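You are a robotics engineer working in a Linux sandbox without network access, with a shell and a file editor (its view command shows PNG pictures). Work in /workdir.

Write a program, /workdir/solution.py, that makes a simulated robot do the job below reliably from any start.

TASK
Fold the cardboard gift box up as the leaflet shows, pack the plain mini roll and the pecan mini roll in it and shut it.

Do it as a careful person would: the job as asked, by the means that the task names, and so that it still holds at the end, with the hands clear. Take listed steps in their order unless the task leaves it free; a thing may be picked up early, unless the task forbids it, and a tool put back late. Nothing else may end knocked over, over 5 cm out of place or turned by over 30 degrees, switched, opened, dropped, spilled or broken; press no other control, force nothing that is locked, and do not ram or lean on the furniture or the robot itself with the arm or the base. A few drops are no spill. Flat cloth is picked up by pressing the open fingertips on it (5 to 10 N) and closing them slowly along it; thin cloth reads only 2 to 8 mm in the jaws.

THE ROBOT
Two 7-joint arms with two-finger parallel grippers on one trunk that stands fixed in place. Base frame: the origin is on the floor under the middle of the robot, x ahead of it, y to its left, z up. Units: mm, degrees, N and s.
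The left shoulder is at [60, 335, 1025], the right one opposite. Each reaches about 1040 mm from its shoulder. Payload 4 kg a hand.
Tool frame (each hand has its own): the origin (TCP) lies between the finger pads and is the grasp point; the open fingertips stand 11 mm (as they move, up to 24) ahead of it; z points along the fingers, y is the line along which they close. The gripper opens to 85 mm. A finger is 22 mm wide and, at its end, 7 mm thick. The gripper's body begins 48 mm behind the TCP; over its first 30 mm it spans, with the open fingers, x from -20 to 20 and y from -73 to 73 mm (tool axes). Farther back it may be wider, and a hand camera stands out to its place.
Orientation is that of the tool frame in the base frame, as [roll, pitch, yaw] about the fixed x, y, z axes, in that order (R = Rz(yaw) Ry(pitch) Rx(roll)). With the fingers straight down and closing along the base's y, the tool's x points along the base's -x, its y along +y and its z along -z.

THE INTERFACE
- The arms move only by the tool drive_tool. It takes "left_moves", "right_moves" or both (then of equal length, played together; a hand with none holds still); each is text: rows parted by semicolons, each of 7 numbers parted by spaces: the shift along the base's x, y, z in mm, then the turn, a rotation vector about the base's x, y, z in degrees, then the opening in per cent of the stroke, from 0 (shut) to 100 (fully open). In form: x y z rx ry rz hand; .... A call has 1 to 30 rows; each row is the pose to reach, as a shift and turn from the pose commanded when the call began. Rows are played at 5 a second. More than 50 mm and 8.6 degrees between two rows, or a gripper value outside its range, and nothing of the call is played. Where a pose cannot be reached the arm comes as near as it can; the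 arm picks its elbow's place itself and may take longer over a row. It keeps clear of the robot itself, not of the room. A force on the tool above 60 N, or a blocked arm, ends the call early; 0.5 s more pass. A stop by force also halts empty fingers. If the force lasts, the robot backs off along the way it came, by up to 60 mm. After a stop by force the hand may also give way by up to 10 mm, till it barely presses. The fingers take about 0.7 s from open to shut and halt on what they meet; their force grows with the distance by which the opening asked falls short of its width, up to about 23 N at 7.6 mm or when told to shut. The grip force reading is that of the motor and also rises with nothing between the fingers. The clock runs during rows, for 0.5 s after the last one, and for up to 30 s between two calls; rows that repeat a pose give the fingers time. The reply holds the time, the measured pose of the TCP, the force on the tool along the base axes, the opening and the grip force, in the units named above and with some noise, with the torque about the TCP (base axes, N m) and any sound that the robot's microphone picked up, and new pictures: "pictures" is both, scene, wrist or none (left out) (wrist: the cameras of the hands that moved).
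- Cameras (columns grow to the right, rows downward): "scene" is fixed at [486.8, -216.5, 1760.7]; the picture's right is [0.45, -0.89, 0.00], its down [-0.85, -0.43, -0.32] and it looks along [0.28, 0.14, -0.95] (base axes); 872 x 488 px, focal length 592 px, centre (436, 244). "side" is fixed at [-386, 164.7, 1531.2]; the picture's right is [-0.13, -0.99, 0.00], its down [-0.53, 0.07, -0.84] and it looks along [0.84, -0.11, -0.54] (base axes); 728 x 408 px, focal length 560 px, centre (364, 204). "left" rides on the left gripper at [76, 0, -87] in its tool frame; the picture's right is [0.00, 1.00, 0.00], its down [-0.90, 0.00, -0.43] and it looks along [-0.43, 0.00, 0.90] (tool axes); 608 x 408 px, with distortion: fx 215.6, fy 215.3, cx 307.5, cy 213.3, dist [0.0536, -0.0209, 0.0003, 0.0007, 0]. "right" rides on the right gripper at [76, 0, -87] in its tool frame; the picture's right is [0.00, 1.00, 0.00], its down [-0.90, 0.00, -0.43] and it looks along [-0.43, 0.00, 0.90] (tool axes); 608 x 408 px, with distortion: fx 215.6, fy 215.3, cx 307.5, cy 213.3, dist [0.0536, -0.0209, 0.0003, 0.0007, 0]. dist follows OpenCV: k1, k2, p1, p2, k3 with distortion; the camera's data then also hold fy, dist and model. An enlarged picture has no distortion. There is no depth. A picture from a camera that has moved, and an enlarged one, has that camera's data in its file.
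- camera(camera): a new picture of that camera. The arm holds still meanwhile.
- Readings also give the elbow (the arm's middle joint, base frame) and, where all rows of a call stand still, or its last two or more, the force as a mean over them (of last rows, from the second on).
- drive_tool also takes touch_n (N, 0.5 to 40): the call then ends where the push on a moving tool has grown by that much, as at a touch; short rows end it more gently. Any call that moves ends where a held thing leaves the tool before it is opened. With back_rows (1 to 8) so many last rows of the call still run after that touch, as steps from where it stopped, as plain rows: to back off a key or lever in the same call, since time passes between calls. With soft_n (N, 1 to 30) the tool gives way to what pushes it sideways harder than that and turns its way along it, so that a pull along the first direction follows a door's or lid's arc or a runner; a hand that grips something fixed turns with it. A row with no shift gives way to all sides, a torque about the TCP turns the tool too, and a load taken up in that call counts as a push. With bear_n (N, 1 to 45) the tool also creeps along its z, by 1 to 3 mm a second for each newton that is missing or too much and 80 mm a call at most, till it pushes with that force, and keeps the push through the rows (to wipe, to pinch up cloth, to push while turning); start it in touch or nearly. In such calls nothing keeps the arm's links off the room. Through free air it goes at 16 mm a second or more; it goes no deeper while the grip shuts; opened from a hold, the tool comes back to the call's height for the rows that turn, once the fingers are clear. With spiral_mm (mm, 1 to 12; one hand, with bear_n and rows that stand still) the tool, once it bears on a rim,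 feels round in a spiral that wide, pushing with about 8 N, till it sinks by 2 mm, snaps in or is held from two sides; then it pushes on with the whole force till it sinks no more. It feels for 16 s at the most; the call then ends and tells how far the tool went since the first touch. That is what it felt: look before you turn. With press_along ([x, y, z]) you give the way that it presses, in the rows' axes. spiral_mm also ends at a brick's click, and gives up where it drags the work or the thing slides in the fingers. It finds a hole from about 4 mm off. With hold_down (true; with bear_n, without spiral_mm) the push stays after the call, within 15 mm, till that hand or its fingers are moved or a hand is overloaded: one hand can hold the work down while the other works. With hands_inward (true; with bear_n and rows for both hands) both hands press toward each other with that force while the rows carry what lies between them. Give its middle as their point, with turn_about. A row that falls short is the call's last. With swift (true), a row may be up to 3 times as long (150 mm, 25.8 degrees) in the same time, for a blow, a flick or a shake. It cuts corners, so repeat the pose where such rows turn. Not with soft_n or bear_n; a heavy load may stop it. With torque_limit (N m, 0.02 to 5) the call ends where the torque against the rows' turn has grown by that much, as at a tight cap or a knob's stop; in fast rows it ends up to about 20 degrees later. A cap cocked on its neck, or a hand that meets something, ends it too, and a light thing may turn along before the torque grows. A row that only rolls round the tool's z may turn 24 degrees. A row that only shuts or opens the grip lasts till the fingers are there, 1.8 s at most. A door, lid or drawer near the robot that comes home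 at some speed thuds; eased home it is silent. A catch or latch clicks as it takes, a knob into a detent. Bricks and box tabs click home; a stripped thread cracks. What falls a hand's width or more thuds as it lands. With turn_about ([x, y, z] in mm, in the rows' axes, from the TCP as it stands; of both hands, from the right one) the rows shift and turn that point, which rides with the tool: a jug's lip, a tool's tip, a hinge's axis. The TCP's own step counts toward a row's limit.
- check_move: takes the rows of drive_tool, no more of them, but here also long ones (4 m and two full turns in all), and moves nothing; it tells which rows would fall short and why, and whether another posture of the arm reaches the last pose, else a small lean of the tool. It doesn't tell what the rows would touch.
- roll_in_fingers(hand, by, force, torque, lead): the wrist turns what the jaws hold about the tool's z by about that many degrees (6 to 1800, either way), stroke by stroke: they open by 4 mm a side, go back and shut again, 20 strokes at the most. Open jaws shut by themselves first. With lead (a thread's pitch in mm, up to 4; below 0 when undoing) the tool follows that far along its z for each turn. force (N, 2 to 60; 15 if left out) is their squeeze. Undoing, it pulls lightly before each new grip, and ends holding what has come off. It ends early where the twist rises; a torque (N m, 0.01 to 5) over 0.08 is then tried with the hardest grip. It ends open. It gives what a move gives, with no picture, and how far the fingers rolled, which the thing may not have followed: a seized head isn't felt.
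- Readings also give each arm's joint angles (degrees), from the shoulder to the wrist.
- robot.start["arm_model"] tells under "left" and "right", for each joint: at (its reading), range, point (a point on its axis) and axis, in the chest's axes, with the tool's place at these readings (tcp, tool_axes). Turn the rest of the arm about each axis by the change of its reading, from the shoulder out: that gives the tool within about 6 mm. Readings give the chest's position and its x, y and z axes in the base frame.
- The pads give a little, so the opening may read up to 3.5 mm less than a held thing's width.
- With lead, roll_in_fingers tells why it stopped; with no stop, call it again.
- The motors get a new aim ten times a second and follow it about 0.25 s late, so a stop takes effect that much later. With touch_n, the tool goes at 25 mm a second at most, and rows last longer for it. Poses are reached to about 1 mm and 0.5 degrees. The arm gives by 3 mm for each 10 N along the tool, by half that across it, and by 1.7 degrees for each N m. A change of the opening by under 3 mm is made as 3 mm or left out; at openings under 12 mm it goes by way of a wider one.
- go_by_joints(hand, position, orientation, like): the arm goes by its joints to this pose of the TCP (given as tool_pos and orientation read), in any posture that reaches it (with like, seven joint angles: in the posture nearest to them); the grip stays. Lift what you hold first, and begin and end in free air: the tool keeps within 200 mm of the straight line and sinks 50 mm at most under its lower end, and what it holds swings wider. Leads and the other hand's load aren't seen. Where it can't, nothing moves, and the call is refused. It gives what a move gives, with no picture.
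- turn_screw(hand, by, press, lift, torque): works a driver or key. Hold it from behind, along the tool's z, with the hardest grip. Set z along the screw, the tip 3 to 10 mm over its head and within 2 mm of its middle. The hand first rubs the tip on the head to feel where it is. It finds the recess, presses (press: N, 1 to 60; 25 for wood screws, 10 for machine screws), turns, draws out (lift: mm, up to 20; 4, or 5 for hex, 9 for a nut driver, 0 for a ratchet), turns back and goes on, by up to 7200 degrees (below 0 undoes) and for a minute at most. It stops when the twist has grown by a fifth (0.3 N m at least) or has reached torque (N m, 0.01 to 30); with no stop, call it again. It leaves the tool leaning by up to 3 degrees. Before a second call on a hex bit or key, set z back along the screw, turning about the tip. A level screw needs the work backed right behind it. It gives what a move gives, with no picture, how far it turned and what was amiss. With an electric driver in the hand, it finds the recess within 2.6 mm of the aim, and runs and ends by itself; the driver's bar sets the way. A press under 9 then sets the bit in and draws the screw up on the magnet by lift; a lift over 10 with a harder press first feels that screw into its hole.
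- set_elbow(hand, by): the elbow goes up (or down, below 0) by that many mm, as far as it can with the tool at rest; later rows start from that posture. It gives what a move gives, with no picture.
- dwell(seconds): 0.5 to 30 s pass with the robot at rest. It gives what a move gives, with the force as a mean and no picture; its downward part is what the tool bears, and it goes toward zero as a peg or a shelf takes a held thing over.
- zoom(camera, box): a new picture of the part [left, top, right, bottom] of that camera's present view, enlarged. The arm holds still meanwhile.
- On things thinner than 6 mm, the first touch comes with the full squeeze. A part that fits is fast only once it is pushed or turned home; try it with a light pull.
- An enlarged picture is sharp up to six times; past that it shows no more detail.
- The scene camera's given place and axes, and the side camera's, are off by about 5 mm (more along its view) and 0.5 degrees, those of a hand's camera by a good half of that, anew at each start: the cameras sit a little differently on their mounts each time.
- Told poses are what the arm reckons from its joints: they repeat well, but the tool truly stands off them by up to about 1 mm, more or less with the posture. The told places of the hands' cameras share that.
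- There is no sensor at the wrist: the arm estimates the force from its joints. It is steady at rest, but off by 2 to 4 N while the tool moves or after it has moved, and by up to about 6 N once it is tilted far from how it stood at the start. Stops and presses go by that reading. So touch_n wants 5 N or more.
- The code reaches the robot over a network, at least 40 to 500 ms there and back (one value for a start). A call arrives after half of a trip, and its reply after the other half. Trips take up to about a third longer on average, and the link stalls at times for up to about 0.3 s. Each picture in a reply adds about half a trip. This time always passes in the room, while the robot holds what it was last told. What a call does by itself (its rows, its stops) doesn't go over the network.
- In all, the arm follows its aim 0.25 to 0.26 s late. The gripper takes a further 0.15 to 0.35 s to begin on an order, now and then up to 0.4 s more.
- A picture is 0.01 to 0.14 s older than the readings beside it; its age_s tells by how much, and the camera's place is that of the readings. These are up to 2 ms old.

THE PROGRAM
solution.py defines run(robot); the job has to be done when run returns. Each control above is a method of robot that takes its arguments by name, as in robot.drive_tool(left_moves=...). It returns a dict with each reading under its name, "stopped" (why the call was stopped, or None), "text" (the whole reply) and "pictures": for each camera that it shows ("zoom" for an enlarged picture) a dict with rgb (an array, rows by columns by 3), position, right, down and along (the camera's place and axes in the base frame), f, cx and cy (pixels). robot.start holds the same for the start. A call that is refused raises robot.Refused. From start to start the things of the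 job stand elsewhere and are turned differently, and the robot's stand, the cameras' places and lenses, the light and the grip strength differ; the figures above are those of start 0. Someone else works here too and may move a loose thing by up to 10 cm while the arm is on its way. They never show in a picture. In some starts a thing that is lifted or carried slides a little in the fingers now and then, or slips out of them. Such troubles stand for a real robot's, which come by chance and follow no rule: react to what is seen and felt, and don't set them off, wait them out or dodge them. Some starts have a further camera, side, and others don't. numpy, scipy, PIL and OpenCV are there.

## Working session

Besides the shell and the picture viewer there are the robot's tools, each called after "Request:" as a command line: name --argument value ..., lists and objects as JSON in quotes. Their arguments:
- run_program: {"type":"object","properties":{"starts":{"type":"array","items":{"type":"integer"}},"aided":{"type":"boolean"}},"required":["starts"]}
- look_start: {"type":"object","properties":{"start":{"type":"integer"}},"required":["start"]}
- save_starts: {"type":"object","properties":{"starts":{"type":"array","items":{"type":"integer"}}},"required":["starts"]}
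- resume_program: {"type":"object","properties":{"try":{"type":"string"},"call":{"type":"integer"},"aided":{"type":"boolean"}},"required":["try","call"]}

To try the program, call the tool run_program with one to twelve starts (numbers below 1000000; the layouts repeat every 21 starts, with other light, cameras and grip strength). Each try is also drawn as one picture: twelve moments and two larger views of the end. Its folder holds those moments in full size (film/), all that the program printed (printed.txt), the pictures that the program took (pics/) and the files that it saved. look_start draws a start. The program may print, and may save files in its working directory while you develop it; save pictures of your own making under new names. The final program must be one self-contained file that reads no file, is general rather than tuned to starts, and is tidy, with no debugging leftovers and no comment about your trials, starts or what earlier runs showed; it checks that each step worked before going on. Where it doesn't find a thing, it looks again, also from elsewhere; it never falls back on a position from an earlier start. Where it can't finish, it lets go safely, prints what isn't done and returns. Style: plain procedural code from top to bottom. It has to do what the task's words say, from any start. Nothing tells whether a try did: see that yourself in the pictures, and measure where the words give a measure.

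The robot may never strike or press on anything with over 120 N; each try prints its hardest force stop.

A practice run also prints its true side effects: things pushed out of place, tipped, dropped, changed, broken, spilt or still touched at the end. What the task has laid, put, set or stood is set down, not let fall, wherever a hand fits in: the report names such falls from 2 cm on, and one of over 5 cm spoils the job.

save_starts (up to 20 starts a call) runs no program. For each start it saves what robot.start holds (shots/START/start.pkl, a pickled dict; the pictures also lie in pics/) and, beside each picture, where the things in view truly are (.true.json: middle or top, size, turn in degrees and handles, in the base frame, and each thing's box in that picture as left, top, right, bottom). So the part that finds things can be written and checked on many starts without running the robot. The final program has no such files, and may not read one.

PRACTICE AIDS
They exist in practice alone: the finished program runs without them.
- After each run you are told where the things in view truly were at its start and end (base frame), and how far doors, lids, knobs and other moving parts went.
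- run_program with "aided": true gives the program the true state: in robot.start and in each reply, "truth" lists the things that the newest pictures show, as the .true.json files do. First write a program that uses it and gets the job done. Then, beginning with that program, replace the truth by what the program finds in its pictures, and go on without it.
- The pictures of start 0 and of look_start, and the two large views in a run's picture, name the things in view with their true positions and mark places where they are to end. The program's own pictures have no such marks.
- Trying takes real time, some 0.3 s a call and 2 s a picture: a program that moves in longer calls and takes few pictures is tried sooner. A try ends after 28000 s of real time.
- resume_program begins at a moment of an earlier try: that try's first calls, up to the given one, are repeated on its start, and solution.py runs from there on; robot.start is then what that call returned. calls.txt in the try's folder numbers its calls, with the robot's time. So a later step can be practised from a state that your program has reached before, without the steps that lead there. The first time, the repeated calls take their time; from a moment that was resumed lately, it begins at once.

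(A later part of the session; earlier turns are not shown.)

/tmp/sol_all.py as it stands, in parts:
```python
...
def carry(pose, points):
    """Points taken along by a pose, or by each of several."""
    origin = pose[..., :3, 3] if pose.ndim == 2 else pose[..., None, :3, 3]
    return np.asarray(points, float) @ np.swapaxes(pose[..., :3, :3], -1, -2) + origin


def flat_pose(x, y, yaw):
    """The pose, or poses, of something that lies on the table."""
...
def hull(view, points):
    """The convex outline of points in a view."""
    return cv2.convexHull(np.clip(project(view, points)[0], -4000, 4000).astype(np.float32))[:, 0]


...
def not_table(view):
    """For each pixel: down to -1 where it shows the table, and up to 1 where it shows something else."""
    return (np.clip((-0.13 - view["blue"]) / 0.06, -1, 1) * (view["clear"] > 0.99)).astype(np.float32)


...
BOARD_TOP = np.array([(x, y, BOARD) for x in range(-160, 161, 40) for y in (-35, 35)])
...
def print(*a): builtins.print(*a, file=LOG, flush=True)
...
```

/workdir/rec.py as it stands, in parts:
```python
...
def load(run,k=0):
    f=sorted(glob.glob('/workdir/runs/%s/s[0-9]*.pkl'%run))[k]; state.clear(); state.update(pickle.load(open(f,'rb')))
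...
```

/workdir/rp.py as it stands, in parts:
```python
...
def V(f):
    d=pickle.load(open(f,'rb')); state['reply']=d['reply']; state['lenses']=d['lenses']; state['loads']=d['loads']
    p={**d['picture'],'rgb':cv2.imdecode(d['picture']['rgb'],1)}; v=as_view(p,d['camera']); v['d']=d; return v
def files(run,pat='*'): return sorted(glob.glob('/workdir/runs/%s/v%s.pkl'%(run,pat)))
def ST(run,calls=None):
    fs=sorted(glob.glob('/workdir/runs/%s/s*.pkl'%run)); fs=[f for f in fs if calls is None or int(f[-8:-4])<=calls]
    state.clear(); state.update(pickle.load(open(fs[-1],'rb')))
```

```bash
cd /workdir; cat lib/g_rolls.py lib/x_dev.py; cat rp.py mk.sh all.sh tr.sh lg.sh ed.py
```

```text
# ---------------------------------------------------------------- packing

def roll_grasp(grasp, opening=37.0, depth=9.0):
    """The hand's pose on a roll, leaning across it and along it, as deep as the lower finger allows at an opening."""
    cross, along, spin = grasp
    short = max(-depth, ((opening / 2 + 7) * abs(np.sin(np.radians(cross))) - 18.5) / np.cos(np.radians(cross)))
    return (turn(X, cross) @ shift(-along / 8, 0, short + PAD / 2 * abs(np.sin(np.radians(along))))
            @ turn(Y, along) @ aim((0, 0, tip(opening)), -Z, Y) @ turn(Z, spin))


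def way_in(grasp):
    """The way (roll frame) from which the fingers come down on a roll."""
    return turn(X, grasp[0])[:3, 2]


ROCKING = np.array([turn(Y, degrees, 14 * Z) for degrees in (-4, 4)])


def grasps(names, roll, crosses, alongs):
    """The ways to pick up a roll, with some rolls not counted as obstacles, best first: cost, hand and grasp."""
    choices = list(itertools.product(crosses, alongs, (0, 180)))
    runs = np.array([[*roll_grasp(grasp, depth=12) @ ROCKING, shift(*(way_in(grasp) * 50)) @ roll_grasp(grasp)]
                     for grasp in choices])
    return sorted((cost + abs(grasp[0]) / 8 + abs(grasp[1]) / 30, hand, grasp) for hand in HANDS
                  for cost, grasp in zip(strain(hand, roll @ runs, 50, obstacles(*names), 731), choices) if cost < IMPOSSIBLE)


def ease(*arguments):
    """The cost of the best of those ways."""
    return min([IMPOSSIBLE] + [cost for cost, _, _ in grasps(*arguments)])


def squeeze(hand):
    """The grip force, as a mean of a few readings."""
    return np.mean([call("dwell", seconds=0.5)[hand + "_grip_force"] for _ in range(3)])


def set_jaws(hand, opening):
    """Bring empty jaws to an opening that they keep when something soft spreads them.

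    They squeeze hard on whatever holds them wider than asked. So a little more is asked for once they are there,
    a change that is too small to be made.
    """
    grip(hand, opening)
    grip(hand, width(hand) + 1.1)


def pick_up(name, roll, hand, grasp, newtons):
    """Rock jaws that are slightly too narrow down over a roll, and raise it a little. Tells where the hand took it."""
    way, before = way_in(grasp), shift(*(way_in(grasp) * 50)) @ roll_grasp(grasp)
    opening = np.hypot(ROLL[1] * way[2], ROLL[2] * way[1]) - 5.7
    park(OTHER[hand])
    travel(hand, shift(z=25) @ roll @ before, 58)
    state["busy"].add(hand)
    for _ in range(4):
        roll = check_roll(name, roll, hand)
        move(hand, roll @ before)
        set_jaws(hand, opening)
        w0=width(hand); f0=force(hand)
        deep = roll_grasp(grasp, opening, 12)
        move(hand, roll @ shift(*(26 * way)) @ deep)
        move(hand, *[roll @ shift(*(far * way)) @ deep @ ROCKING[far % 2] for far in range(25, 0, -1)], roll @ deep, swing=8.5)
        print('   wedge %.1f'%opening, w0, width(hand), state['reply'][hand+'_grip_force'], force(hand)-f0)
        nudge(hand, 10 * Z, step=4)
        held = squeeze(hand); print('   lifted %.1f'%held, width(hand))
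        if held > newtons:
            del state["blocks"][name]
            state["loads"][hand] = np.linalg.inv(roll_grasp(grasp))
            return roll @ roll_grasp(grasp)
        nudge(hand, -7 * Z, step=4)
        grip(hand, 46)
        move(hand, roll @ before, shift(z=25) @ roll @ before, opening=[46, 58], step=20)
        opening -= min(2.4, (1.9 - held) / 0.55)
    raise Trouble("the fingers did not get the %s roll" % name)


def set_down(name, hand, pose, loose, opening, way):
    """Lower a roll to where the hand is to leave it, and draw the fingers off."""
    q = squeeze(hand); print('   carried %.1f'%q)
    if q < 0.45:
        del state["loads"][hand]
        raise Trouble("the %s roll slipped out" % name)
    move(hand, shift(z=8) @ pose, step=20)
    move(hand, pose, step=4)
    print('   down', width(hand), force(hand))
    move(hand, *[loose] * 3, opening=opening)
    del state["loads"][hand]
    nudge(hand, 55 * way, step=15)


def bring_nearer(name, roll, hand, grasp):
    """Move a roll that is too far off to be taken from above to a nearer place on the table."""
    held, blocks = roll_grasp(grasp), obstacles(name)
    places = np.mgrid[-300:301:30, -300:301:30, -40:41:20].reshape(3, -1).T
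    goals = shift(z=19) @ flat_pose(*(places + (*roll[:2, 3], yaw_of(roll))).T)
    room = np.minimum(look_up("free", carry(goals, ROLL_CORE)), look_up("inside", carry(goals, ROLL_CORE))).min(-1)
    costs = np.linalg.norm(places / (200, 200, 60), axis=1) + shortfall((room - 30) / 40)
    best = (IMPOSSIBLE, None)
    for k in np.argsort(costs):
        if costs[k] > best[0] - 0.3:
            break
        way = np.array(between(roll, goals[k], 25)) @ shift(z=10)
        cost = costs[k] + strain(hand, np.r_[way[len(way) // 2:], [goals[k]]] @ held, 50, blocks, reach=731)
        cost += shortfall((min(block_gap(carry(way, ROLL_CORE), block, 21) for block in blocks) - 10) / 20)
        if cost < best[0]:
            best = min(best, (cost + ease([name], goals[k], [0], (-15, 0, 15)), goals[k]), key=lambda entry: entry[0])
    if best[1] is None:
        raise Trouble("there is no nearer place for the %s roll" % name)
    print('NEARER', hand, roll[:2,3], yaw_of(roll), '->', best[0], best[1][:2,3], yaw_of(best[1]), grasp)
    pick_up(name, roll, hand, grasp, 0.8)
    pose = best[1] @ held
    move(hand, shift(z=max(10, (state["aim"][hand] - pose)[2, 3])) @ pose, step=14, swing=4)
    set_down(name, hand, pose, best[1] @ roll_grasp(grasp, 46), 46, best[1][:3, :3] @ way_in(grasp))
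    note_roll(name, best[1])


def board_drag(board, way):
    """The cost, the hand and its pose with which a fingertip, set down clear of the rolls, slides the board some way."""
    path = carry(np.array(between(board, shift(*way) @ board, 25)), BOARD_TOP).reshape(-1, 1, 1, 3)
    fresh = block_gap(path, (board, BOARD_TOP[0], BOARD_TOP[-1]), 0) > 45
    room = min(look_up("free", path[fresh]).min(initial=99), look_up("inside", path).min() + 15,
               *[block_gap(path, block, 15).min() for block in carton_blocks()])
    poses = board @ np.array([fingertip((x, 10 * side, BOARD), 90 * side + aside, lean, roll)
                              for x, side, aside, lean, roll in itertools.product(
                                  range(-12, 13, 4), (-1, 1), (0, -15, 15), (30, 40, 45, 50, 55), (0, 180))])
    fingers = carry(poses, [(x, 0, z) for x in (-PAD / 2, PAD / 2) for z in (tip(0), 5, -15)])[:, None]
    costs = shortfall((room - 5) / 25) + sum(shortfall((block_gap(fingers, state["blocks"][name], 0) - 10) / 10)
                                             for name in BANDS if name in state["blocks"])
    runs = np.array([shift(*(part * way + rise * Z)) for part in (0, 0.5, 1) for rise in (0, 50)]) @ poses[:, None]
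    costs = np.array([costs + strain(hand, runs, 0, obstacles(*BANDS)) for hand in HANDS])
    side, k = np.unravel_index(costs.argmin(), costs.shape)
    return costs[side, k], HANDS[side], poses[k]


def drag_board(board, way):
    cost, hand, pose = board_drag(board, way)
    print("BOARD", place_of(board), way, cost, hand, np.linalg.inv(board) @ pose[:, 3], pose[:3, 2])
    if cost >= IMPOSSIBLE:
        raise Trouble("the serving board cannot be moved")
    park(OTHER[hand])
    travel(hand, shift(z=50) @ pose, 0)
    state["busy"].add(hand)
    f0 = force(hand)
    move(hand, shift(z=-6) @ pose, step=10)
    print('   pressed', force(hand) - f0, given(hand))
    state["board"] = shift(*way) @ board
    nudge(hand, way, step=8)
    print('   dragged', force(hand) - f0, given(hand))
    nudge(hand, 56 * Z, step=15)


def draw_board(roll):
    """Draw the board nearer with the rolls on it. Tells whether there is room for that."""
    board = find_board(*[roll @ shift(x) for x in (-80, 80)])
    riders = [state["blocks"][name][0] for name in BANDS if name in state["blocks"] and on_board(state["blocks"][name][0])]
    best = (IMPOSSIBLE * len(riders), None)
    for way in sorted(np.mgrid[-270:-29:30, -180:181:45, :1].reshape(3, -1).T, key=np.linalg.norm):
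        cost = np.linalg.norm(way) / 300
        cost += sum(ease(BANDS, shift(*way) @ rider, range(-20, 21, 10), range(-45, 46, 15)) for rider in riders)
        if cost < best[0]:
            drag = board_drag(board, way)[0]
            if drag < IMPOSSIBLE and cost + drag < best[0]:
                best = (cost + drag, way)
    if best[1] is not None:
        state.setdefault("board's place", board)
        drag_board(board, best[1])
        inspect()
    return best[1] is not None


def return_board():
    """Slide the board back to where it stood."""
    for _ in range(3):
        board = find_board(state["board"], state["board's place"])
        way = (state["board's place"] - board)[:3, 3]
        print('   board off by', way, wrapped(yaw_of(board) - yaw_of(state["board's place"])))
        if np.linalg.norm(way) < 15:
            del state["board"]
            return
        drag_board(board, way)
        let_go()


def ways_into_tray(grasp):
    """Ways to lay a roll in the carton: at the back or, if the other one lies there, at the front."""
    place = -18 if any(other[1, 3] > 5 for other in state["packed"].values()) else 35
    return [[[(shift(0, y, z) @ turn(Z, spin) @ roll_grasp(grasp), 42)
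              for y, z in ((-25, 95), (place, 95), (place, CARD + 20))]] for spin in (0, 180)]


def direct_grasp(name, roll):
    """The hand and the grasp, or None, with which a roll is best taken from where it lies into the carton."""
    best = (np.inf, None)
    for cost, hand, grasp in grasps([name], roll, (0, -10, 10), range(-30, 31, 15)):
        if cost < min(5, best[0] - 1):
            with suppress(Trouble):
                best = min(best, (cost + choose(ways_into_tray(grasp), (), (), [], [hand])["cost"], (hand, grasp)))
    return best[1]


def pack_roll(name):
    """Get a roll within easy reach, and lay it in the carton."""
    for _ in range(4):
        roll = find_roll(name)
        if name in state["packed"]:
            return
        direct = direct_grasp(name, roll)
        if direct:
            break
        far = grasps([name], roll, np.arange(-35, 36, 2.5), range(-50, 51, 5))
        if on_board(roll) and (not far or abs(far[0][2][0]) > 20) and draw_board(roll):
            continue
        if not far:
            raise Trouble("the %s roll is out of reach" % name)
        bring_nearer(name, roll, *far[0][1:])
    else:
        raise Trouble("the %s roll does not come within reach" % name)
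    hand, grasp = direct
    print('DIRECT', hand, grasp)
    before, over, down = [pose for pose, _ in arrange(ways_into_tray(grasp), hands=[hand])["way"][0]]
    origin = pick_up(name, roll, hand, grasp, 1.25)
    try:
        nudge(hand, 58 * Z, step=15)
        travel(hand, state["box"] @ before)
        glance(hand)
    except Trouble:
        travel(hand, shift(z=68) @ origin)
        set_down(name, hand, origin, origin, 50, Z)
        raise
    work(hand, over, step=20)
    set_down(name, hand, *[state["box"] @ down] * 2, 43, Z)


# ---------------------------------------------------------------- development aids
import builtins
np.set_printoptions(precision=1, suppress=True, linewidth=200)
LOG = open('log.txt', 'w')
def print(*a): builtins.print(*a, file=LOG, flush=True)
SHORT = {'left side':'LS','right side':'RS','left front ear':'LFE','right front ear':'RFE','left back ear':'LBE','right back ear':'RBE','front wall':'FW','wall top':'WT','inner wall':'IW','back wall':'BW','lid':'LID','flap':'FL','left wing':'LW','right wing':'RW'}
def truth():
    return {t['name'].replace('cardboard gift box','').replace('lid ','').strip():t for t in state['reply'].get('truth') or []}
def tfolds():
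    return {n:t['now'] for n,t in truth().items() if 'now' in t}
def tbox():
    T=truth(); M={'':(0,0),'back wall':(0,61.7),'front wall':(0,-61.6),'left side':(-84,0),'right side':(84,0)}
    A=[m for n,m in M.items() if n in T]; B=[T[n]['pivot' if n else 'centre'][:2] for n in M if n in T]
    A=np.array(A,float);B=np.array(B,float);A0=A-A.mean(0);B0=B-B.mean(0)
    a=np.degrees(np.arctan2((A0[:,0]*B0[:,1]-A0[:,1]*B0[:,0]).sum(),(A0*B0).sum())) if len(A)>2 else T['']['yaw']
    c=B.mean(0)-turn(Z,a)[:2,:2]@A.mean(0)
    return flat_pose(c[0],c[1],a)
def cheat():
    state['box']=tbox(); state['folds'].update(tfolds())
def say(tag,*hands):
    r=state['reply']; B=state['box']; T=truth(); out=[tag,'#%d'%state['calls']]
    for h in hands:
        m=measured(h)
        out.append('| %s%s e%s F%s w%.1f'%(h[0],carry(np.linalg.inv(B),m[:3,3]).round(),B[:3,:3].T@(m-state['aim'][h])[:3,3],B[:3,:3].T@force(h),width(h)))
    if '' in T:
        t=T['']; out.append('| box%s y%d t%d'%(carry(np.linalg.inv(B),t['centre']).round(),(t['yaw']-yaw_of(B)+180)%360-180,t['tilt']))
    seen=state.setdefault('said',{})
    for n,a in tfolds().items():
        if abs(a-seen.get(n,0))>1.2: out.append('%s=%.0f'%(SHORT[n],a)); seen[n]=a
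    print(*out)
_call=call
def call(control,**kw):
    r=_call(control,**kw); state['calls']+=1
    for l in r['text'].split('\n'):
        if l.startswith('heard') or 'out of reach' in l: print('   ',l[:200])
    if 'would meet' in r['text']:
        A,B=[balls(h,measured(h),width(h)) for h in HANDS]; D=np.linalg.norm(A[:,None]-B,axis=2)-RADII[:,None]-RADII
        print('    MEET',[(int(D.flat[k]),*map(int,np.unravel_index(k,D.shape))) for k in np.argsort(D,axis=None)[:4]],[round(posture(h,measured(h))[1][2]-r[h+'_elbow'][2]) for h in HANDS])
    if r.get('stopped'): print('    STOP',r['stopped'][:100])
    return r
_begin=begin
def begin(robot,calls=0):
    _begin(robot); state['calls']=calls; state['record']=True; state['tag']='start'
    state['opening']={h:min(85,width(h)) if width(h)>3.5 else 0 for h in HANDS}
def shot(*cams):
    for c in cams: call('camera',camera=c)

import pickle
_as_view=as_view
def as_view(picture,camera):
    v=_as_view(picture,camera)
    if state.get('record'):
        r={k:x for k,x in state['reply'].items() if k not in('pictures','truth','text')}
        p={**picture,'rgb':cv2.imencode('.png',picture['rgb'])[1]}
        pickle.dump(dict(picture=p,camera=camera,reply=r,truth=truth(),box=state.get('box'),folds=dict(state['folds']),tag=state.get('tag'),lenses=dict(state['lenses']),loads=dict(state['loads'])),open('v%04d_%s.pkl'%(state['calls'],camera),'wb'))
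    return v

def off(box):
    if '' not in truth(): return None
    t=tbox(); return np.r_[carry(np.linalg.inv(t),box[:3,3])[:2],wrapped(yaw_of(box)-yaw_of(t))]
def rolloff(name,r):
    t=truth().get(name+' mini roll')
    if not t: return None
    T=shift(z=t['centre'][2]-740)@flat_pose(*t['centre'][:2],t['yaw']); return np.r_[carry(np.linalg.inv(T),r[:3,3]),(yaw_of(r)-t['yaw']+90)%180-90,t['tilt']]
def tagged(name,after):
    f=globals()[name]
    def g(*a):
        state['tag']=name; r=f(*a); after(r,*a); return r
    globals()[name]=g
def keep():
    pickle.dump({k:v for k,v in state.items() if k not in('robot','reply')},open('s%04d.pkl'%state['calls'],'wb'))
def seen(r):
    tf=tfolds()
    print('SEEN #%d'%state['calls'],place_of(state['box']).round(),off(state['box']),' '.join('%s %.0f/%.0f'%(SHORT[n],fold(n),tf.get(n,-99)) for n in SHORT if abs(fold(n)-tf.get(n,fold(n)))>4 or abs(fold(n)-state.setdefault('shown',{}).get(n,0))>6),
          *[(n,place_of(p).round()) for n,p in state['packed'].items()]); state['shown']=dict(state['folds']); keep()
    if steps_left(): print('==',steps_left()[0][0])
tagged('inspect',seen); tagged('survey',seen)
tagged('calibrate',lambda r:print('CAL',r,state['lenses']))
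tagged('glance',lambda r,h:print('  glance',h[0],off(state['box'])))
tagged('find_roll',lambda r,n:print('  find',n,place_of(r).round(),r[2,3],rolloff(n,r)))
tagged('check_roll',lambda r,n,*a:print('  check',n,rolloff(n,r)))
_agreement=agreement
def agreement(*a):
    r=_agreement(*a)
    if r<.88: print('  agreement %.2f'%r,a[0]['camera'])
    return r
def resume(robot,run,calls):
    """carry on from a saved state of an earlier try"""
    begin(robot,calls); aim_,op=state['aim'],state['opening']
    state.update(pickle.load(open('/workdir/runs/%s/s%04d.pkl'%(run,calls),'rb'))); state.update(aim=aim_,opening=op)
"""replay saved views: exec(open('/workdir/rp.py').read()); V(run,calls,cam); ST(run,calls)"""
import os,pickle,glob; os.chdir('/tmp')
exec(open('/workdir/solution.py').read()); import builtins; print=builtins.print; as_view=_as_view; agreement=_agreement
def fresh():
    state.clear(); state.update(clicks=0,busy=set(),holder=None,loads={},lenses={},whites={},blocks=dict(MAST),folds={},packed={})
def V(f):
    d=pickle.load(open(f,'rb')); state['reply']=d['reply']; state['lenses']=d['lenses']; state['loads']=d['loads']
    p={**d['picture'],'rgb':cv2.imdecode(d['picture']['rgb'],1)}; v=as_view(p,d['camera']); v['d']=d; return v
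def files(run,pat='*'): return sorted(glob.glob('/workdir/runs/%s/v%s.pkl'%(run,pat)))
def ST(run,calls=None):
    fs=sorted(glob.glob('/workdir/runs/%s/s*.pkl'%run)); fs=[f for f in fs if calls is None or int(f[-8:-4])<=calls]
    state.clear(); state.update(pickle.load(open(fs[-1],'rb')))
#!/bin/bash
# usage: mk.sh [main.py] : development build
cd /workdir; cat lib/[a-w]_*.py lib/x_dev.py $1 > solution.py; python -m pyflakes solution.py 2>/dev/null | grep -v redefinition; python -c "import solution"
#!/bin/bash
# dry run of solution.py on layouts; compact summary
cd /workdir; L=${@:-$(seq 0 20)}; cp ${SRC:-solution.py} /tmp/sol_all.py
echo $L | tr ' ' '\n' | SOL=/tmp/sol_all.py OMP_NUM_THREADS=1 OPENBLAS_NUM_THREADS=1 xargs -P2 -I{} sh -c 'nice -n 19 python fake.py {} > /tmp/f{}.txt 2>&1'
./sum.sh $L
#!/bin/bash
# tr.sh RUN : troubles of each start of a run
for d in /workdir/runs/$1_start*; do echo "--- ${d##*start}: $(grep -c ^again $d/log.txt) again"; grep -E "Could|Giving|STOP|MEET|at its end|agreement 0.[0-7]" $d/log.txt | grep -v "left the tool" | cut -c1-${2:-150} | uniq -c | head -8; done
#!/bin/bash
# lg.sh run 'from-regex' lines 'hide'
awk "/$2/{f=1} f" /workdir/runs/$1/log.txt | grep -Ev "${4:-^XX}" | head -${3:-40} | cut -c1-200
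def edit(path,*pairs):
    s=open(path).read()
    for a,b in pairs:
        assert a in s,(path,a)
        s=s.replace(a,b)
    open(path,'w').write(s)
def cut(path,a,b,new):
    s=open(path).read(); i=s.index(a); j=s.index(b,i) if b else len(s)
    open(path,'w').write(s[:i]+new+s[j:])
```

```bash
cd /workdir; cat > /tmp/t.py <<'E'
exec(open('/workdir/rp.py').read())
import glob
for d in sorted(glob.glob('/workdir/runs/09[2-4]_start*')):
    run=d.split('/')[-1]
    fs=files(run,'*_scene')
    if not fs: continue
    p=pickle.load(open(fs[0],'rb'))
    t=p['truth'].get('')
    print(run,int(run.split('start')[1])%21,np.round(p['picture']['position']),np.round(p['picture']['along'],2),t and np.round(t['centre']),t and round(t['yaw']), len(files(run,'0000_side')))
E
python /tmp/t.py; ls runs/094_start53 runs/094_start53/pics | head -50; ls shots
```

```text
092_start11 11 [ 178. -195. 1730.] [ 0.3 -0.2 -0.9] [ 401. -216.  741.] 151 1
092_start30 9 [ 265. -226. 1856.] [ 0.2 -0.2 -0.9] [ 453. -201.  741.] -28 1
093_start42 0 [ 378. -158. 1742.] [ 0.4  0.1 -0.9] [561.  26. 741.] 12 1
093_start43 1 [ 364. -360. 1782.] [ 0.3  0.2 -0.9] [534. -49. 741.] 59 1
093_start44 2 [ 445. -417. 1864.] [ 0.2  0.5 -0.9] [637. 271. 741.] 52 1
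093_start45 3 [ 378. -108. 1735.] [ 0.3  0.2 -0.9] [614. 179. 741.] -163 1
093_start46 4 [ 550. -455. 1762.] [ 0.2  0.3 -0.9] [583. -18. 741.] -170 1
093_start48 6 [ 765. -366. 1711.] [-0.1  0.3 -0.9] [546. -10. 741.] -107 1
093_start49 7 [ 658. -467. 1735.] [ 0.   0.3 -0.9] [532. -80. 741.] 37 1
093_start52 10 [ 695. -135. 1808.] [-0.   0.2 -1. ] [528. 321. 741.] 42 1
093_start54 12 [ 670. -363. 1721.] [-0.   0.3 -0.9] [559.  88. 741.] 93 1
093_start55 13 [ 476. -156. 1766.] [ 0.2  0.2 -1. ] [612.  59. 741.] 29 1
093_start72 9 [ 263. -274. 1861.] [ 0.2 -0.1 -1. ] [ 453. -201.  741.] -28 1
093_start80 17 [ 464. -148. 1794.] [ 0.2  0.1 -1. ] [582.  95. 741.] 69 1
094_start46 4 [ 550. -455. 1762.] [ 0.2  0.3 -0.9] [583. -18. 741.] -170 1
094_start47 5 [ 360.  -32. 1749.] [ 0.3  0.  -0.9] [642. 236. 741.] 158 1
094_start50 8 [ 683.   -1. 1812.] [ 0.1  0.1 -1. ] [606. 230. 741.] -175 1
094_start53 11 [ 139. -323. 1746.] [ 0.3 -0.  -0.9] [ 401. -216.  741.] 151 1
094_start56 14 [ 278. -102. 1776.] [ 0.2 -0.1 -1. ] [ 439. -252.  741.] 38 1
094_start57 15 [ 254.   -1. 2077.] [ 0.3  0.  -0.9] [645. 218. 741.] -157 1
094_start58 16 [ 745.  -89. 1782.] [-0.   0.1 -1. ] [578. 219. 741.] -132 1
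094_start61 19 [ 538.  136. 1868.] [ 0.1 -0.1 -1. ] [696. 270. 741.] 47 1
094_start63 0 [ 390.  -56. 1754.] [ 0.3 -0.  -0.9] [561.  26. 741.] 12 1
094_start69 6 [ 670. -188. 1766.] [-0.   0.1 -1. ] [546. -10. 741.] -107 1
094_start70 7 [ 299. -260. 1744.] [ 0.4  0.1 -0.9] [532. -80. 741.] 37 1
094_start79 16 [ 363.  -45. 1738.] [ 0.4  0.1 -0.9] [578. 219. 741.] -132 1
runs/094_start53:
calls.txt
film
film.png
log.txt
pics
printed.txt
solution.py
v0000_left.pkl
v0000_right.pkl
v0000_scene.pkl
v0000_side.pkl
v0007_scene.pkl
v0010_left.pkl
v0015_left.pkl
v0023_left.pkl
v0028_right.pkl
v0033_right.pkl
v0040_right.pkl
v0043_scene.pkl
v0044_scene.pkl
v0046_left.pkl
v0051_left.pkl
v0058_left.pkl
v0063_right.pkl
v0068_right.pkl
v0075_right.pkl
v0078_scene.pkl
v0079_scene.pkl
v0081_left.pkl
v0086_left.pkl
v0094_left.pkl
v0099_right.pkl
v0104_right.pkl
v0111_right.pkl
v0114_scene.pkl

runs/094_start53/pics:
000_left.json
000_left.png
000_right.json
000_right.png
000_scene.json
000_scene.png
000_side.json
000_side.png
009_scene.json
009_scene.png
013_left.json
013_left.png
0
1
10
11
12
13
14
15
16
17
18
19
2
20
3
4
5
6
7
8
9
```

View /workdir/my/a.png

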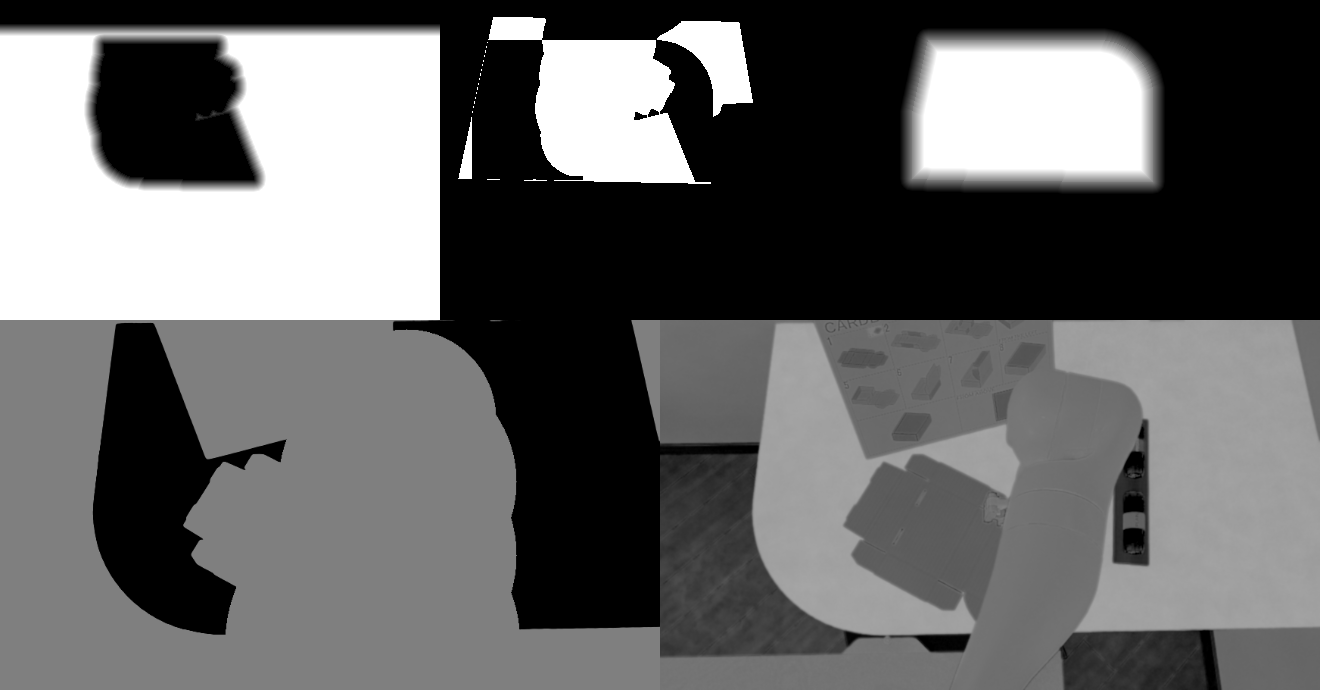

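```bash
cd /workdir; python - <<'E'
import pickle,cv2,numpy as np
ims=[]
for k in range(21):
    s=pickle.load(open(f'shots/{k}/start.pkl','rb'))
    p=s['pictures']
    im=p['side']['rgb'] if 'side' in p else np.zeros((408,728,3),np.uint8)
    im=cv2.resize(im,(364,204))[...,::-1].copy()
    cv2.putText(im,str(k),(5,20),0,0.7,(0,0,255),2)
    ims.append(im); print(k,np.round(p['scene']['position']),np.round(p['side']['position']) if 'side' in p else None)
ims+= [ims[0]*0]*3
cv2.imwrite('my/a.png',np.vstack([np.hstack(ims[i:i+4]) for i in range(0,24,4)]))
E
```

```text
0 [ 487. -216. 1761.] [-386.  165. 1531.]
1 [ 356. -252. 1795.] [-112.  209. 1393.]
2 [ 655. -105. 1788.] [ 483.  790. 1451.]
3 [ 386.    9. 1744.] [ 235. 1010. 1544.]
4 [ 630. -438. 1749.] [ 171.  160. 1542.]
5 [ 422.  -94. 1760.] [ 320.  745. 1352.]
6 [ 620. -298. 1740.] [  20. -144. 1483.]
7 [ 320. -221. 1757.] [-188. -135. 1337.]
8 [ 394.  216. 1776.] [ 137. 1247. 1966.]
9 [ 255. -368. 1863.] [-100.  234. 1425.]
10 [4.060e+02 1.000e+00 1.832e+03] [ 355.  935. 1430.]
11 [ 178. -195. 1730.] [ 754. -758. 1597.]
12 [ 301.  -84. 1741.] [ 842. -492. 1621.]
13 [ 624. -303. 1744.] [ 621. -758. 1351.]
14 [ 110. -282. 1776.] [ 770.  676. 2142.]
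15 [ 250.  -32. 2074.] [ 582.  740. 1474.]
16 [ 601. -184. 1763.] [-307.   83. 1637.]
17 [ 601. -211. 1802.] [  27.  377. 1448.]
18 [ 471.   -4. 1774.] [ 677. -570. 1432.]
19 [ 548. -133. 1847.] [  48.  983. 1622.]
20 [ 702.   -7. 1786.] [ 288.  865. 1823.]
```

View /workdir/my/a.png

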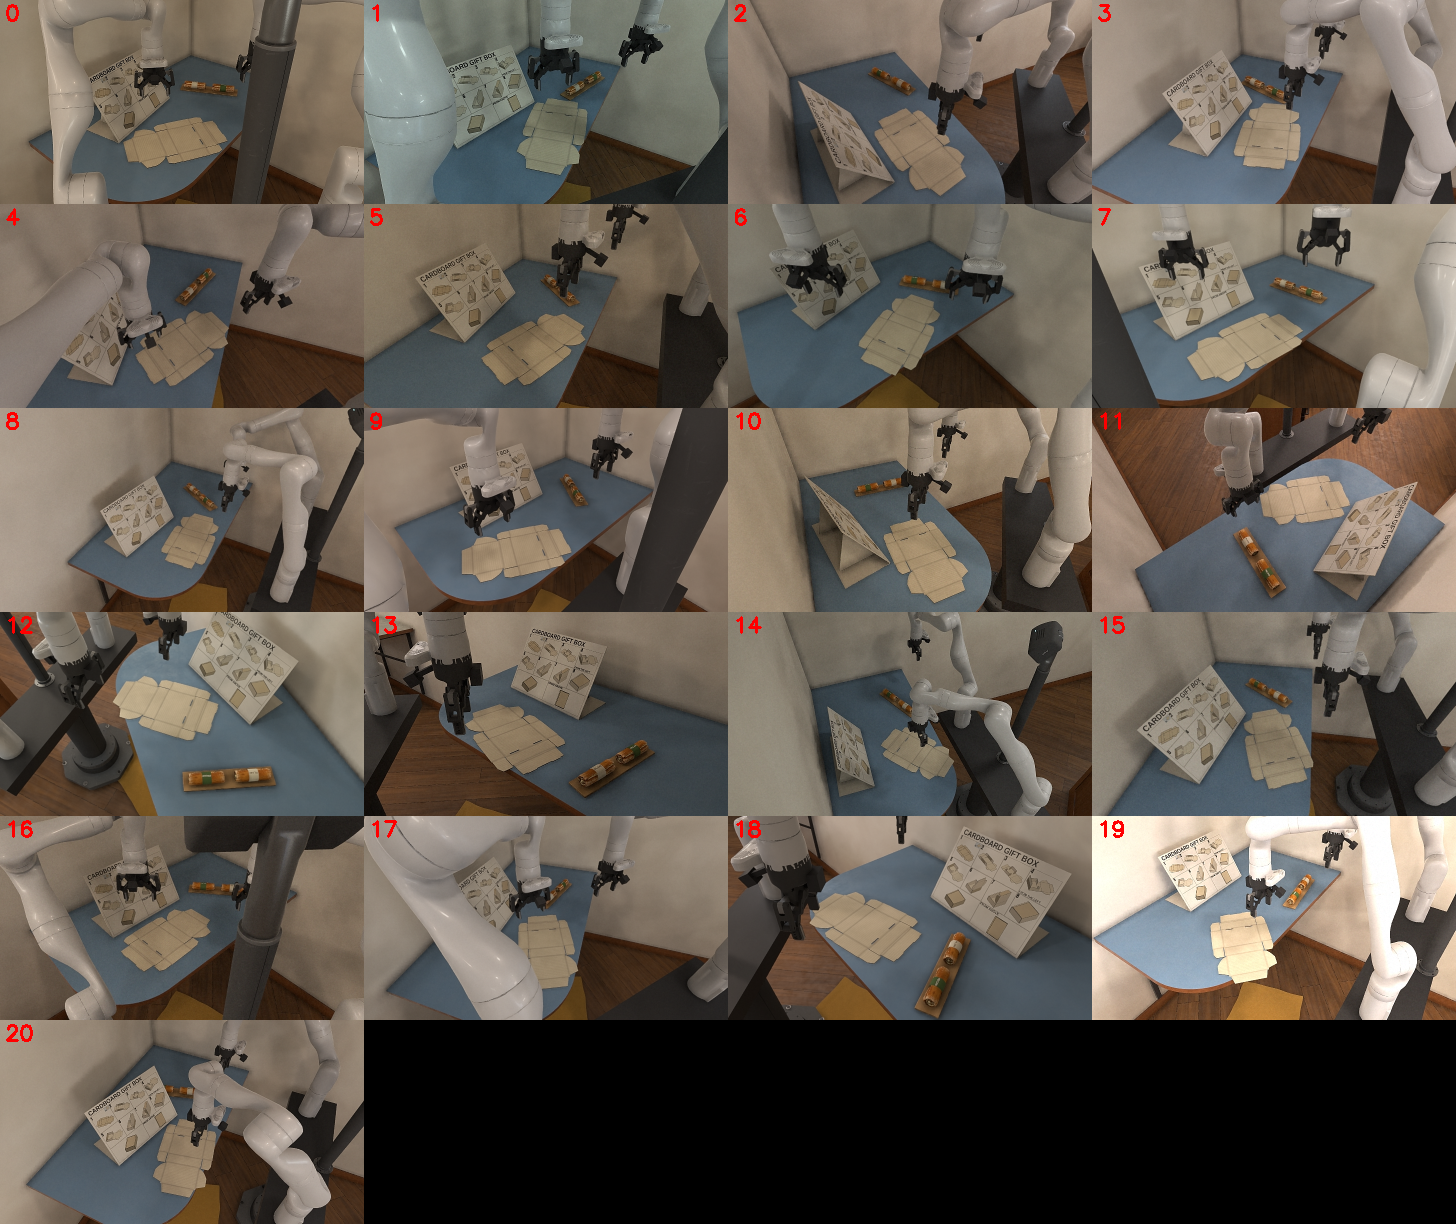

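```bash
cd /workdir; ./lg.sh 094_start58 'pack the plain' 30 'stroke|glance'; echo; ./lg.sh 094_start79 'pack the plain' 40 'stroke|glance|holder'; for s in 094_start63 094_start61 094_start57 094_start50 094_start47; do grep -E "BOARD|board off|NEARER" runs/$s/log.txt | cut -c1-170; echo; done
```

```text
== pack the plain roll
  find plain [ 976. -134.   85.] 767.0 [0.3 2.  0.  0.  0. ]
Could not pack the plain roll: the plain roll is out of reach.
SEEN #599 [651.  24. 150.] [-0.4 -0.2  0.2] WT 86/92 IW 94/87 BW 32/39 LID 10/1 RW 94/101
== pack the plain roll
  find plain [ 976. -134.   86.] 767.0 [0.4 1.5 0.  0.5 0. ]
Could not pack the plain roll: the plain roll is out of reach.
SEEN #616 [651.  24. 150.] [-0.1 -0.1  0.2] WT 86/92 IW 94/87 BW 32/39 LID 9/1 RW 94/101
== pack the plain roll
  find plain [ 976. -134.   86.] 767.0 [0.3 2.  0.  0.5 0. ]
Could not pack the plain roll: the plain roll is out of reach.
SEEN #633 [651.  24. 150.] [-0.5 -0.   0.2] WT 86/92 IW 94/87 BW 32/39 LID 9/1 RW 94/101
== pack the plain roll
  find plain [ 976. -134.   85.] 767.0 [0.3 2.  0.  0.  0. ]
Could not pack the plain roll: the plain roll is out of reach.
SEEN #650 [651.  24. 150.] [-0.5 -0.2  0.1] WT 86/92 IW 94/87 BW 32/39 LID 9/1 RW 95/101
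== pack the plain roll
Giving up: the hands cannot pack the plain roll. Not done: pack the plain roll; pack the pecan roll; shut the lid.

== pack the plain roll
  find plain [ 978. -134.   86.] 767.0 [1.  0.6 0.  0.5 0. ]
BOARD [985.3 -55.7  85. ] [-120  -90    0] 6.709294150045799 right [-4.  23.6 30.9  1. ] [ 0.8 -0.1 -0.6]
   pressed [-3.  -1.1  6.1] [0.8 1.4 6.6]
   dragged [2.1 1.6 5.2] [2.8 2.4 6. ]
SEEN #593 [659.  28. 121.] [-1.3  0.4 -0.2] WT 86/94 IW 94/86 BW 33/39 FL 64/58 LW 92/97
== pack the plain roll
  find plain [ 860. -226.   86.] 767.0 [ 0.6 -1.5  0.   0.   0. ]
NEARER right [ 859.5 -225.5] 86.0 -> 1.710728194122031 [ 739.5 -165.5] 126.0 (np.float64(-20.0), 0, 0)
  check plain [-1.9 -1.6  0.   0.   0. ]
   wedge 35.9 36.1 37.2 3.1 [-0.6  0.3  3.2]
   lifted 2.0 36.7
   carried 2.1
   down 36.7 [ 0.1 -0.9  1.7]
  find plain [ 742. -162.  127.] 759.0 [ 0.7 -2.4  0.   1.   0. ]
DIRECT right (-10, 0, 0)
PLAN 0.0 [0. 0.] right [659.  28.] 121 
  check plain [-0.9 -1.2  0.   0.   0. ]
   wedge 36.2 36.4 36.7 2.0 [-1.2 -1.3  1. ]
   lifted 1.7 37.2
   carried 1.8
   down 37.2 [ 0.4 -1.3  0.9]
SEEN #659 [660.  28. 121.] [-1.2  0.  -0.2] WT 86/94 IW 94/86 BW 32/39 FL 65/58 LW 92/97 ('plain', array([ 7., 36.,  0.]))
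== pack the pecan roll
  find pecan [874. -64.  85.] 767.0 [ 1.6 -1.9  0.  -1.   0. ]
BOARD [ 866.  -143.8   85. ] [-30  45   0] 0.0 right [-12.   12.6  34.5   1. ] [ 0.5 -0.  -0.9]
   pressed [-2.8 -0.3  7.6] [1.  0.8 6.2]
   dragged [1.7 0.2 5.2] [ 2.8 -0.7  6.3]
SEEN #678 [660.  28. 121.] [-1.4  0.2 -0.2] WT 86/94 IW 94/86 BW 31/39 FL 66/58 LW 91/97 RW 97/101 ('plain', array([ 7., 36.,  0.]))
== pack the pecan roll
  find pecan [845. -20.  84.] 767.0 [ 2.2 -1.8  0.  -0.5  0. ]
NEARER right [845. -20.] 84.5 -> 2.421875 [ 755. -140.] 84.5 (np.float64(-15.0), -40, 0)
  check pecan [-1.4 -1.1  0.  -1.   0. ]
   wedge 36.0 36.4 36.7 2.6 [ 0.8 -0.4  1.5]
   lifted 2.2 37.2
   carried 2.2
   down 37.2 [-1.2 -1.1  0. ]
  find pecan [ 758. -134.   84.] 759.0 [ 1.6 -1.4  0.  -1.   0. ]
DIRECT right (-10, 0, 0)
PLAN 0.0 [0. 0.] right [660.  28.] 121 
BOARD [ 960.5 -161.9   69.5] [-120  -90    0] 2.508897555256522 right [ 0.  21.5 32.   1. ] [ 0.7 -0.3 -0.6]
   board off by [127.5 156.    0. ] -1.0
BOARD [ 833.  -317.9   68.5] [127.5 156.    0. ] 10.65744293155277 right [-4.  23.6 30.9  1. ] [ 0.8 -0.3 -0.6]
   board off by [139.5 187.5   0. ] -1.5
BOARD [ 821.  -349.4   68. ] [139.5 187.5   0. ] 12.11765003375843 right [-4.  23.6 30.9  1. ] [ 0.8 -0.3 -0.6]
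   board off by [126.  151.5   0. ] -1.5
BOARD [ 834.5 -313.4   68. ] [126.  151.5   0. ] 10.34074869359222 right [-8.  23.6 30.9  1. ] [ 0.8 -0.3 -0.6]
   board off by [112.5 118.5   0. ] -1.5
BOARD [ 848.  -280.4   68. ] [112.5 118.5   0. ] 0.004800004884600639 right [-12.   23.6  30.9   1. ] [ 0.8 -0.3 -0.6]
   board off by [ 0.  -1.5  0. ] -1.0
```

```bash
cd /workdir; cat fake.py | head -120; cat dbg.py; cat sum.sh
```

```text
import sys,pickle,runpy,time,numpy as np,os
from scipy.spatial.transform import Rotation as Rot
class Fake:
    class Refused(Exception): pass
    def __init__(s,n):
        s.start=pickle.load(open(f'/workdir/shots/{n}/start.pkl','rb')); s.r={k:v for k,v in s.start.items() if k!='pictures'}; s.n=0; s.t=0
        s.r['text']=''; s.r['stopped']=None
        import glob,json
        T={t['name']:t for f in glob.glob(f'/workdir/shots/{n}/pics/*.true.json') for t in (lambda d:d if isinstance(d,list) else d.get('things',d))(json.load(open(f)))}
        s.rolls={k:T[k+' mini roll'] for k in('plain','pecan')}
        for h in ('left','right'): s.r[h+'_elbow']=[0,0,3000]
    def drive_tool(s,**kw):
        s.n+=1
        for h in ('left','right'):
            if h+'_moves' in kw:
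                R=np.array([[float(x) for x in r.split()] for r in kw[h+'_moves'].split(';')]); assert len(R)<=30
                A=np.vstack([np.zeros(7),R]); assert np.linalg.norm(np.diff(A[:,:3],axis=0),axis=1).max()<50
                Q=Rot.from_rotvec(A[:,3:6],degrees=True); assert np.degrees((Q[1:]*Q[:-1].inv()).magnitude()).max()<8.6
                assert 0<=R[:,6].min() and R[:,6].max()<=100
                s.r[h+'_tool_pos']=list(s.r[h+'_tool_pos']+R[-1,:3]); s.r[h+'_orientation']=list((Q[-1]*Rot.from_euler('xyz',s.r[h+'_orientation'],degrees=True)).as_euler('xyz',degrees=True))
                s.r[h+'_grip_width']=max(3,R[-1,6]*.85); k=len(R); s.r[h+'_grip_force']=3
        follow(s)
        s.t+=k*.2+.8; s.r['time']=s.t
        return dict(s.r)
    def dwell(s,seconds): s.t+=seconds; return dict(s.r)
    def camera(s,camera): return {'text':'','stopped':None,'pictures':{camera:render(s,camera)}}
    def set_elbow(s,**kw): return dict(s.r)
LAY={0:(560.8,26.2,11.6),1:(534,-49,59.2),2:(637,271,52.1),3:(614,179,-163.4),4:(583,-18,-170.3),5:(642,236,158.4),6:(546,-10,-107.1),7:(532,-80,37.2),8:(606,230,-175.5),9:(453,-201,-27.8),10:(529,321,42.2),11:(402,-216,151.4),12:(559,88,93),13:(612,59,28.8),14:(439,-251,37.6),15:(645,218,-157),16:(577.8,218.5,-132.1),17:(582,95,68.8),18:(488,153,57.6),19:(697,270,47.4),20:(571,162,12.1)}

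import cv2
def follow(s):
    for h,p in G['state']['loads'].items():
        m=G['shift'](*s.r[h+'_tool_pos']); m[:3,:3]=Rot.from_euler('xyz',s.r[h+'_orientation'],degrees=True).as_matrix()
        s.R[s.held]=m@p
def render(s,c):
    S=G['state']; carry=G['carry']; p={k:v for k,v in s.start['pictures'][c].items() if k not in('dist','fy')}
    if c in('left','right'):
        m=G['measured'](c); p['position']=carry(m,(76,0,-87)); p['right'],p['down'],p['along']=np.array([[0,1,0],[-.902,0,-.431],[-.431,0,.902]])@m[:3,:3].T
    A=np.array([p['right'],p['down'],p['along']]); im=np.zeros_like(p['rgb']); im[:]=(90,60,40); T=np.array([72,90,104.])
    def col(a,b,l=1): return tuple(np.clip(T*l*np.exp([a,0,b]),0,255))
    def poly(P,colour):
        L=(P-p['position'])@A.T; out=[]
        for a,b in zip(L,np.roll(L,-1,0)):
            if a[2]>20: out.append(a)
            if (a[2]>20)!=(b[2]>20): out.append(a+(b-a)*(20-a[2])/(b[2]-a[2]))
        if len(out)>2:
            L=np.array(out); cv2.fillConvexPoly(im,cv2.convexHull(np.rint((p['f']*L[:,:2]/L[:,2:]+(p['cx'],p['cy']))*16).astype(np.int32)),colour,8,4)
    poly(s.table,col(0,0)); Lf=carry(s.leaflet,G['LEAFLET']); poly(Lf[[0,1,4,3]],col(.22,-.25,1.6)); poly(Lf[[1,2,5,4]],col(.22,-.25,1.6))
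    poly(carry(s.board,[(-160,-35,0),(160,-35,0),(160,35,0),(-160,35,0)]),col(.45,-.7,.9))
    for n in G['PANELS']:
        for z in(0,3): poly(carry(S['box'] if S['lenses'] else s.box,G['outline'](n,S['folds'],z)),col(.27,-.42,1.6))
    for n,p_ in S['packed'].items(): s.R[n]=S['box']@p_
    for n,R in s.R.items():
        for a in np.radians(np.arange(0,360,15)):
            if R[:3,:3]@(0,np.cos(a+.13),np.sin(a+.13))@(p['position']-R[:3,3])>0:
                for x0,x1,cc in((-62,62,col(.64,-1)),(-15,15,col(.25,-.29,1.8) if n=='plain' else col(0,-.62,.8))):
                    poly(carry(R,[(x,21*np.cos(b),19*np.sin(b)) for x,b in((x0,a),(x1,a),(x1,a+.27),(x0,a+.27))]),cc)
    return {**p,'rgb':im}
if __name__=='__main__':
    os.chdir('/tmp')
    for n in map(int,sys.argv[1:]):
        G={}; exec(compile(open(os.environ.get('SOL','/workdir/solution.py')).read(),'solution.py','exec'),G)
        G['say']=G['keep']=lambda *a:None; G['print']=print; G['truth']=lambda:{}
        r=Fake(n); t=time.time(); G['as_view']=G.get('_as_view',G['as_view']); S=G['state']
        G['begin'](r); G['map_room']([G['as_view'](p,c) for c,p in r.start['pictures'].items()])
        r.box=G['flat_pose'](*LAY[n]); r.leaflet=G['flat_pose'](*S['leaflet']); r.table=np.c_[cv2.boxPoints(cv2.minAreaRect(G['MAP'][S['inside']>0][:,:2].astype(np.float32))),[740]*4]
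        r.R={k:G['shift'](z=27)@G['flat_pose'](*q['centre'][:2],q['yaw']) for k,q in r.rolls.items()}
        r.board=r.R['plain']@G['shift'](z=-19); r.board[:2,3]=(r.R['plain']+r.R['pecan'])[:2,3]/2
        pu=G['pick_up']
        def pick_up(n,*a): r.held=n; return pu(n,*a)
        po=G['press_on']
        def press_on(*a): po(*a); S['clicks']+=2; return True
        G['press_on']=press_on
        db=G['drag_board']
        def drag_board(b,way):
            db(b,way); M=G['shift'](*way); r.board=M@r.board
            for k in r.R:
                if r.R[k][2,3]>766 and k not in S['packed']: r.R[k]=M@r.R[k]
        G['drag_board']=drag_board
        G['pick_up']=pick_up; G['run'](r)
        S.pop('robot'); pickle.dump((S,r.__dict__),open('/tmp/end%d.pkl'%n,'wb'))
        print('start',n,'calls',r.n,'sim',round(r.t),'cpu %.1f'%(time.time()-t))
"""load the end state of a dry run"""
import sys,os,pickle; sys.path.insert(0,'/workdir'); import fake; os.chdir('/tmp')
exec(open('/workdir/solution.py').read()); fake.G=globals(); say=keep=lambda *a:None; truth=lambda:{}; import builtins; print=builtins.print; as_view=_as_view
def end(n):
    S,d=pickle.load(open('/tmp/end%d.pkl'%n,'rb')); r=fake.Fake.__new__(fake.Fake); r.__dict__=d; state.clear(); state.update(S,robot=r)
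#!/bin/bash
for n in ${@:-$(seq 0 20)}; do echo "$n slides $(grep -c 'slide$' /tmp/f$n.txt) worst $(grep ^PLAN /tmp/f$n.txt | grep -v slide | cut -d' ' -f2 | sort -n | tail -1) $(tail -1 /tmp/f$n.txt | cut -d' ' -f3- | cut -c1-100) $(grep -E 'Could|Giving' /tmp/f$n.txt | cut -c1-100 | uniq | head -3 | tr '\n' ' ')"; done
```

```bash
cd /workdir; cat > /tmp/t.py <<'E'
exec(open('/workdir/rp.py').read())
ims=[]
for f in files('094_start63','*'):
    d=pickle.load(open(f,'rb'))
    n=int(f.split('/v')[-1][:4])
    if n>560 and d['camera']!='scene': print(n,d['camera'],d['tag'],end='; ')
E
python /tmp/t.py; grep -nE "SEEN|board|BOARD" runs/094_start63/log.txt | tail -22 | cut -c1-120
```

```text
563 right inspect; 569 right find_roll; 574 right check_roll; 587 right glance; 603 right inspect; 608 left glance; 616 right glance; 650 left inspect; 653 right inspect; 661 left inspect; 664 right inspect; 672 left inspect; 675 right inspect; 683 left inspect; 686 right inspect; 704 right inspect; 712 left inspect; 168:SEEN #603 [605.  -4. 136.] [-1.5 -0.1 -0.2] WT 86/93 IW 94/86 BW 35/39 LID 11/1 ('plain', array([-3., 38.,  0.])) ('
211:SEEN #650 [606.  -5. 137.] [-2.  -0.6 -0.2] WT 86/93 IW 94/86 BW 86/88 LID 90/95 FL 90/85 ('plain', array([-3., 38.,
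212:== put the serving board back
213:   board off by [127.5 156.    0. ] -1.0
214:BOARD [ 833.  -317.9   68.5] [127.5 156.    0. ] 10.65744293155277 right [-4.  23.6 30.9  1. ] [ 0.8 -0.3 -0.6]
215:Could not put the serving board back: the serving board cannot be moved.
216:SEEN #661 [606.  -5. 137.] [-2.  -0.4 -0.2] WT 86/93 IW 94/86 LID 90/95 FL 90/85 ('plain', array([-3., 38.,  0.])) (
217:== put the serving board back
218:   board off by [139.5 187.5   0. ] -1.5
219:BOARD [ 821.  -349.4   68. ] [139.5 187.5   0. ] 12.11765003375843 right [-4.  23.6 30.9  1. ] [ 0.8 -0.3 -0.6]
220:Could not put the serving board back: the serving board cannot be moved.
221:SEEN #672 [606.  -5. 137.] [-2.1 -0.3 -0.2] WT 86/93 IW 94/86 LID 90/95 FL 90/85 ('plain', array([-3., 38.,  0.])) (
222:== put the serving board back
223:   board off by [126.  151.5   0. ] -1.5
224:BOARD [ 834.5 -313.4   68. ] [126.  151.5   0. ] 10.34074869359222 right [-8.  23.6 30.9  1. ] [ 0.8 -0.3 -0.6]
225:Could not put the serving board back: the serving board cannot be moved.
226:SEEN #683 [606.  -5. 137.] [-2.1 -0.3 -0.2] WT 86/93 IW 94/86 LID 90/95 FL 90/85 ('plain', array([-3., 38.,  0.])) (
227:== put the serving board back
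228:   board off by [112.5 118.5   0. ] -1.5
229:BOARD [ 848.  -280.4   68. ] [112.5 118.5   0. ] 0.004800004884600639 right [-12.   23.6  30.9   1. ] [ 0.8 -0.3 -0.
232:   board off by [ 0.  -1.5  0. ] -1.0
233:SEEN #712 [606.  -5. 137.] [-2.1 -0.6 -0.2] WT 86/93 IW 94/86 LID 90/95 FL 90/85 ('plain', array([-3., 38.,  0.])) (
```

```bash
cd /workdir; cat > /tmp/t.py <<'E'
exec(open('/workdir/rp.py').read())
ST('094_start63',650)
ims=[]
for n,pl in ((653,(833,-317.9,68.5)),(664,(821,-349.4,68)),(686,(848,-280.4,68)),(704,(960.5,-160.4,68.5))):
    v=V(files('094_start63','%04d_right'%n)[0]); im=v['rgb'].astype(np.uint8)[...,::-1].copy()
    w=not_table(v); g=np.dstack([((w+1)*127).astype(np.uint8)]*3)
    for I in (im,g): cv2.polylines(I,[hull(v,carry(flat_pose(*pl),BOARD_TOP)).astype(np.int32)],True,(0,0,255),1)
    ims.append(np.hstack([im,g])); print([ (k,np.round(t['centre'])) for k,t in v['d']['truth'].items() if 'board' in k])
cv2.imwrite('/workdir/my/a.png',cv2.resize(np.vstack(ims[:3]),None,fx=.8,fy=.8))
E
python /tmp/t.py
```

```text
[('narrow serving board', array([ 849., -279.,  744.]))]
[('narrow serving board', array([ 849., -279.,  744.]))]
[('narrow serving board', array([ 849., -279.,  744.]))]
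[('narrow serving board', array([ 961., -160.,  744.]))]
```

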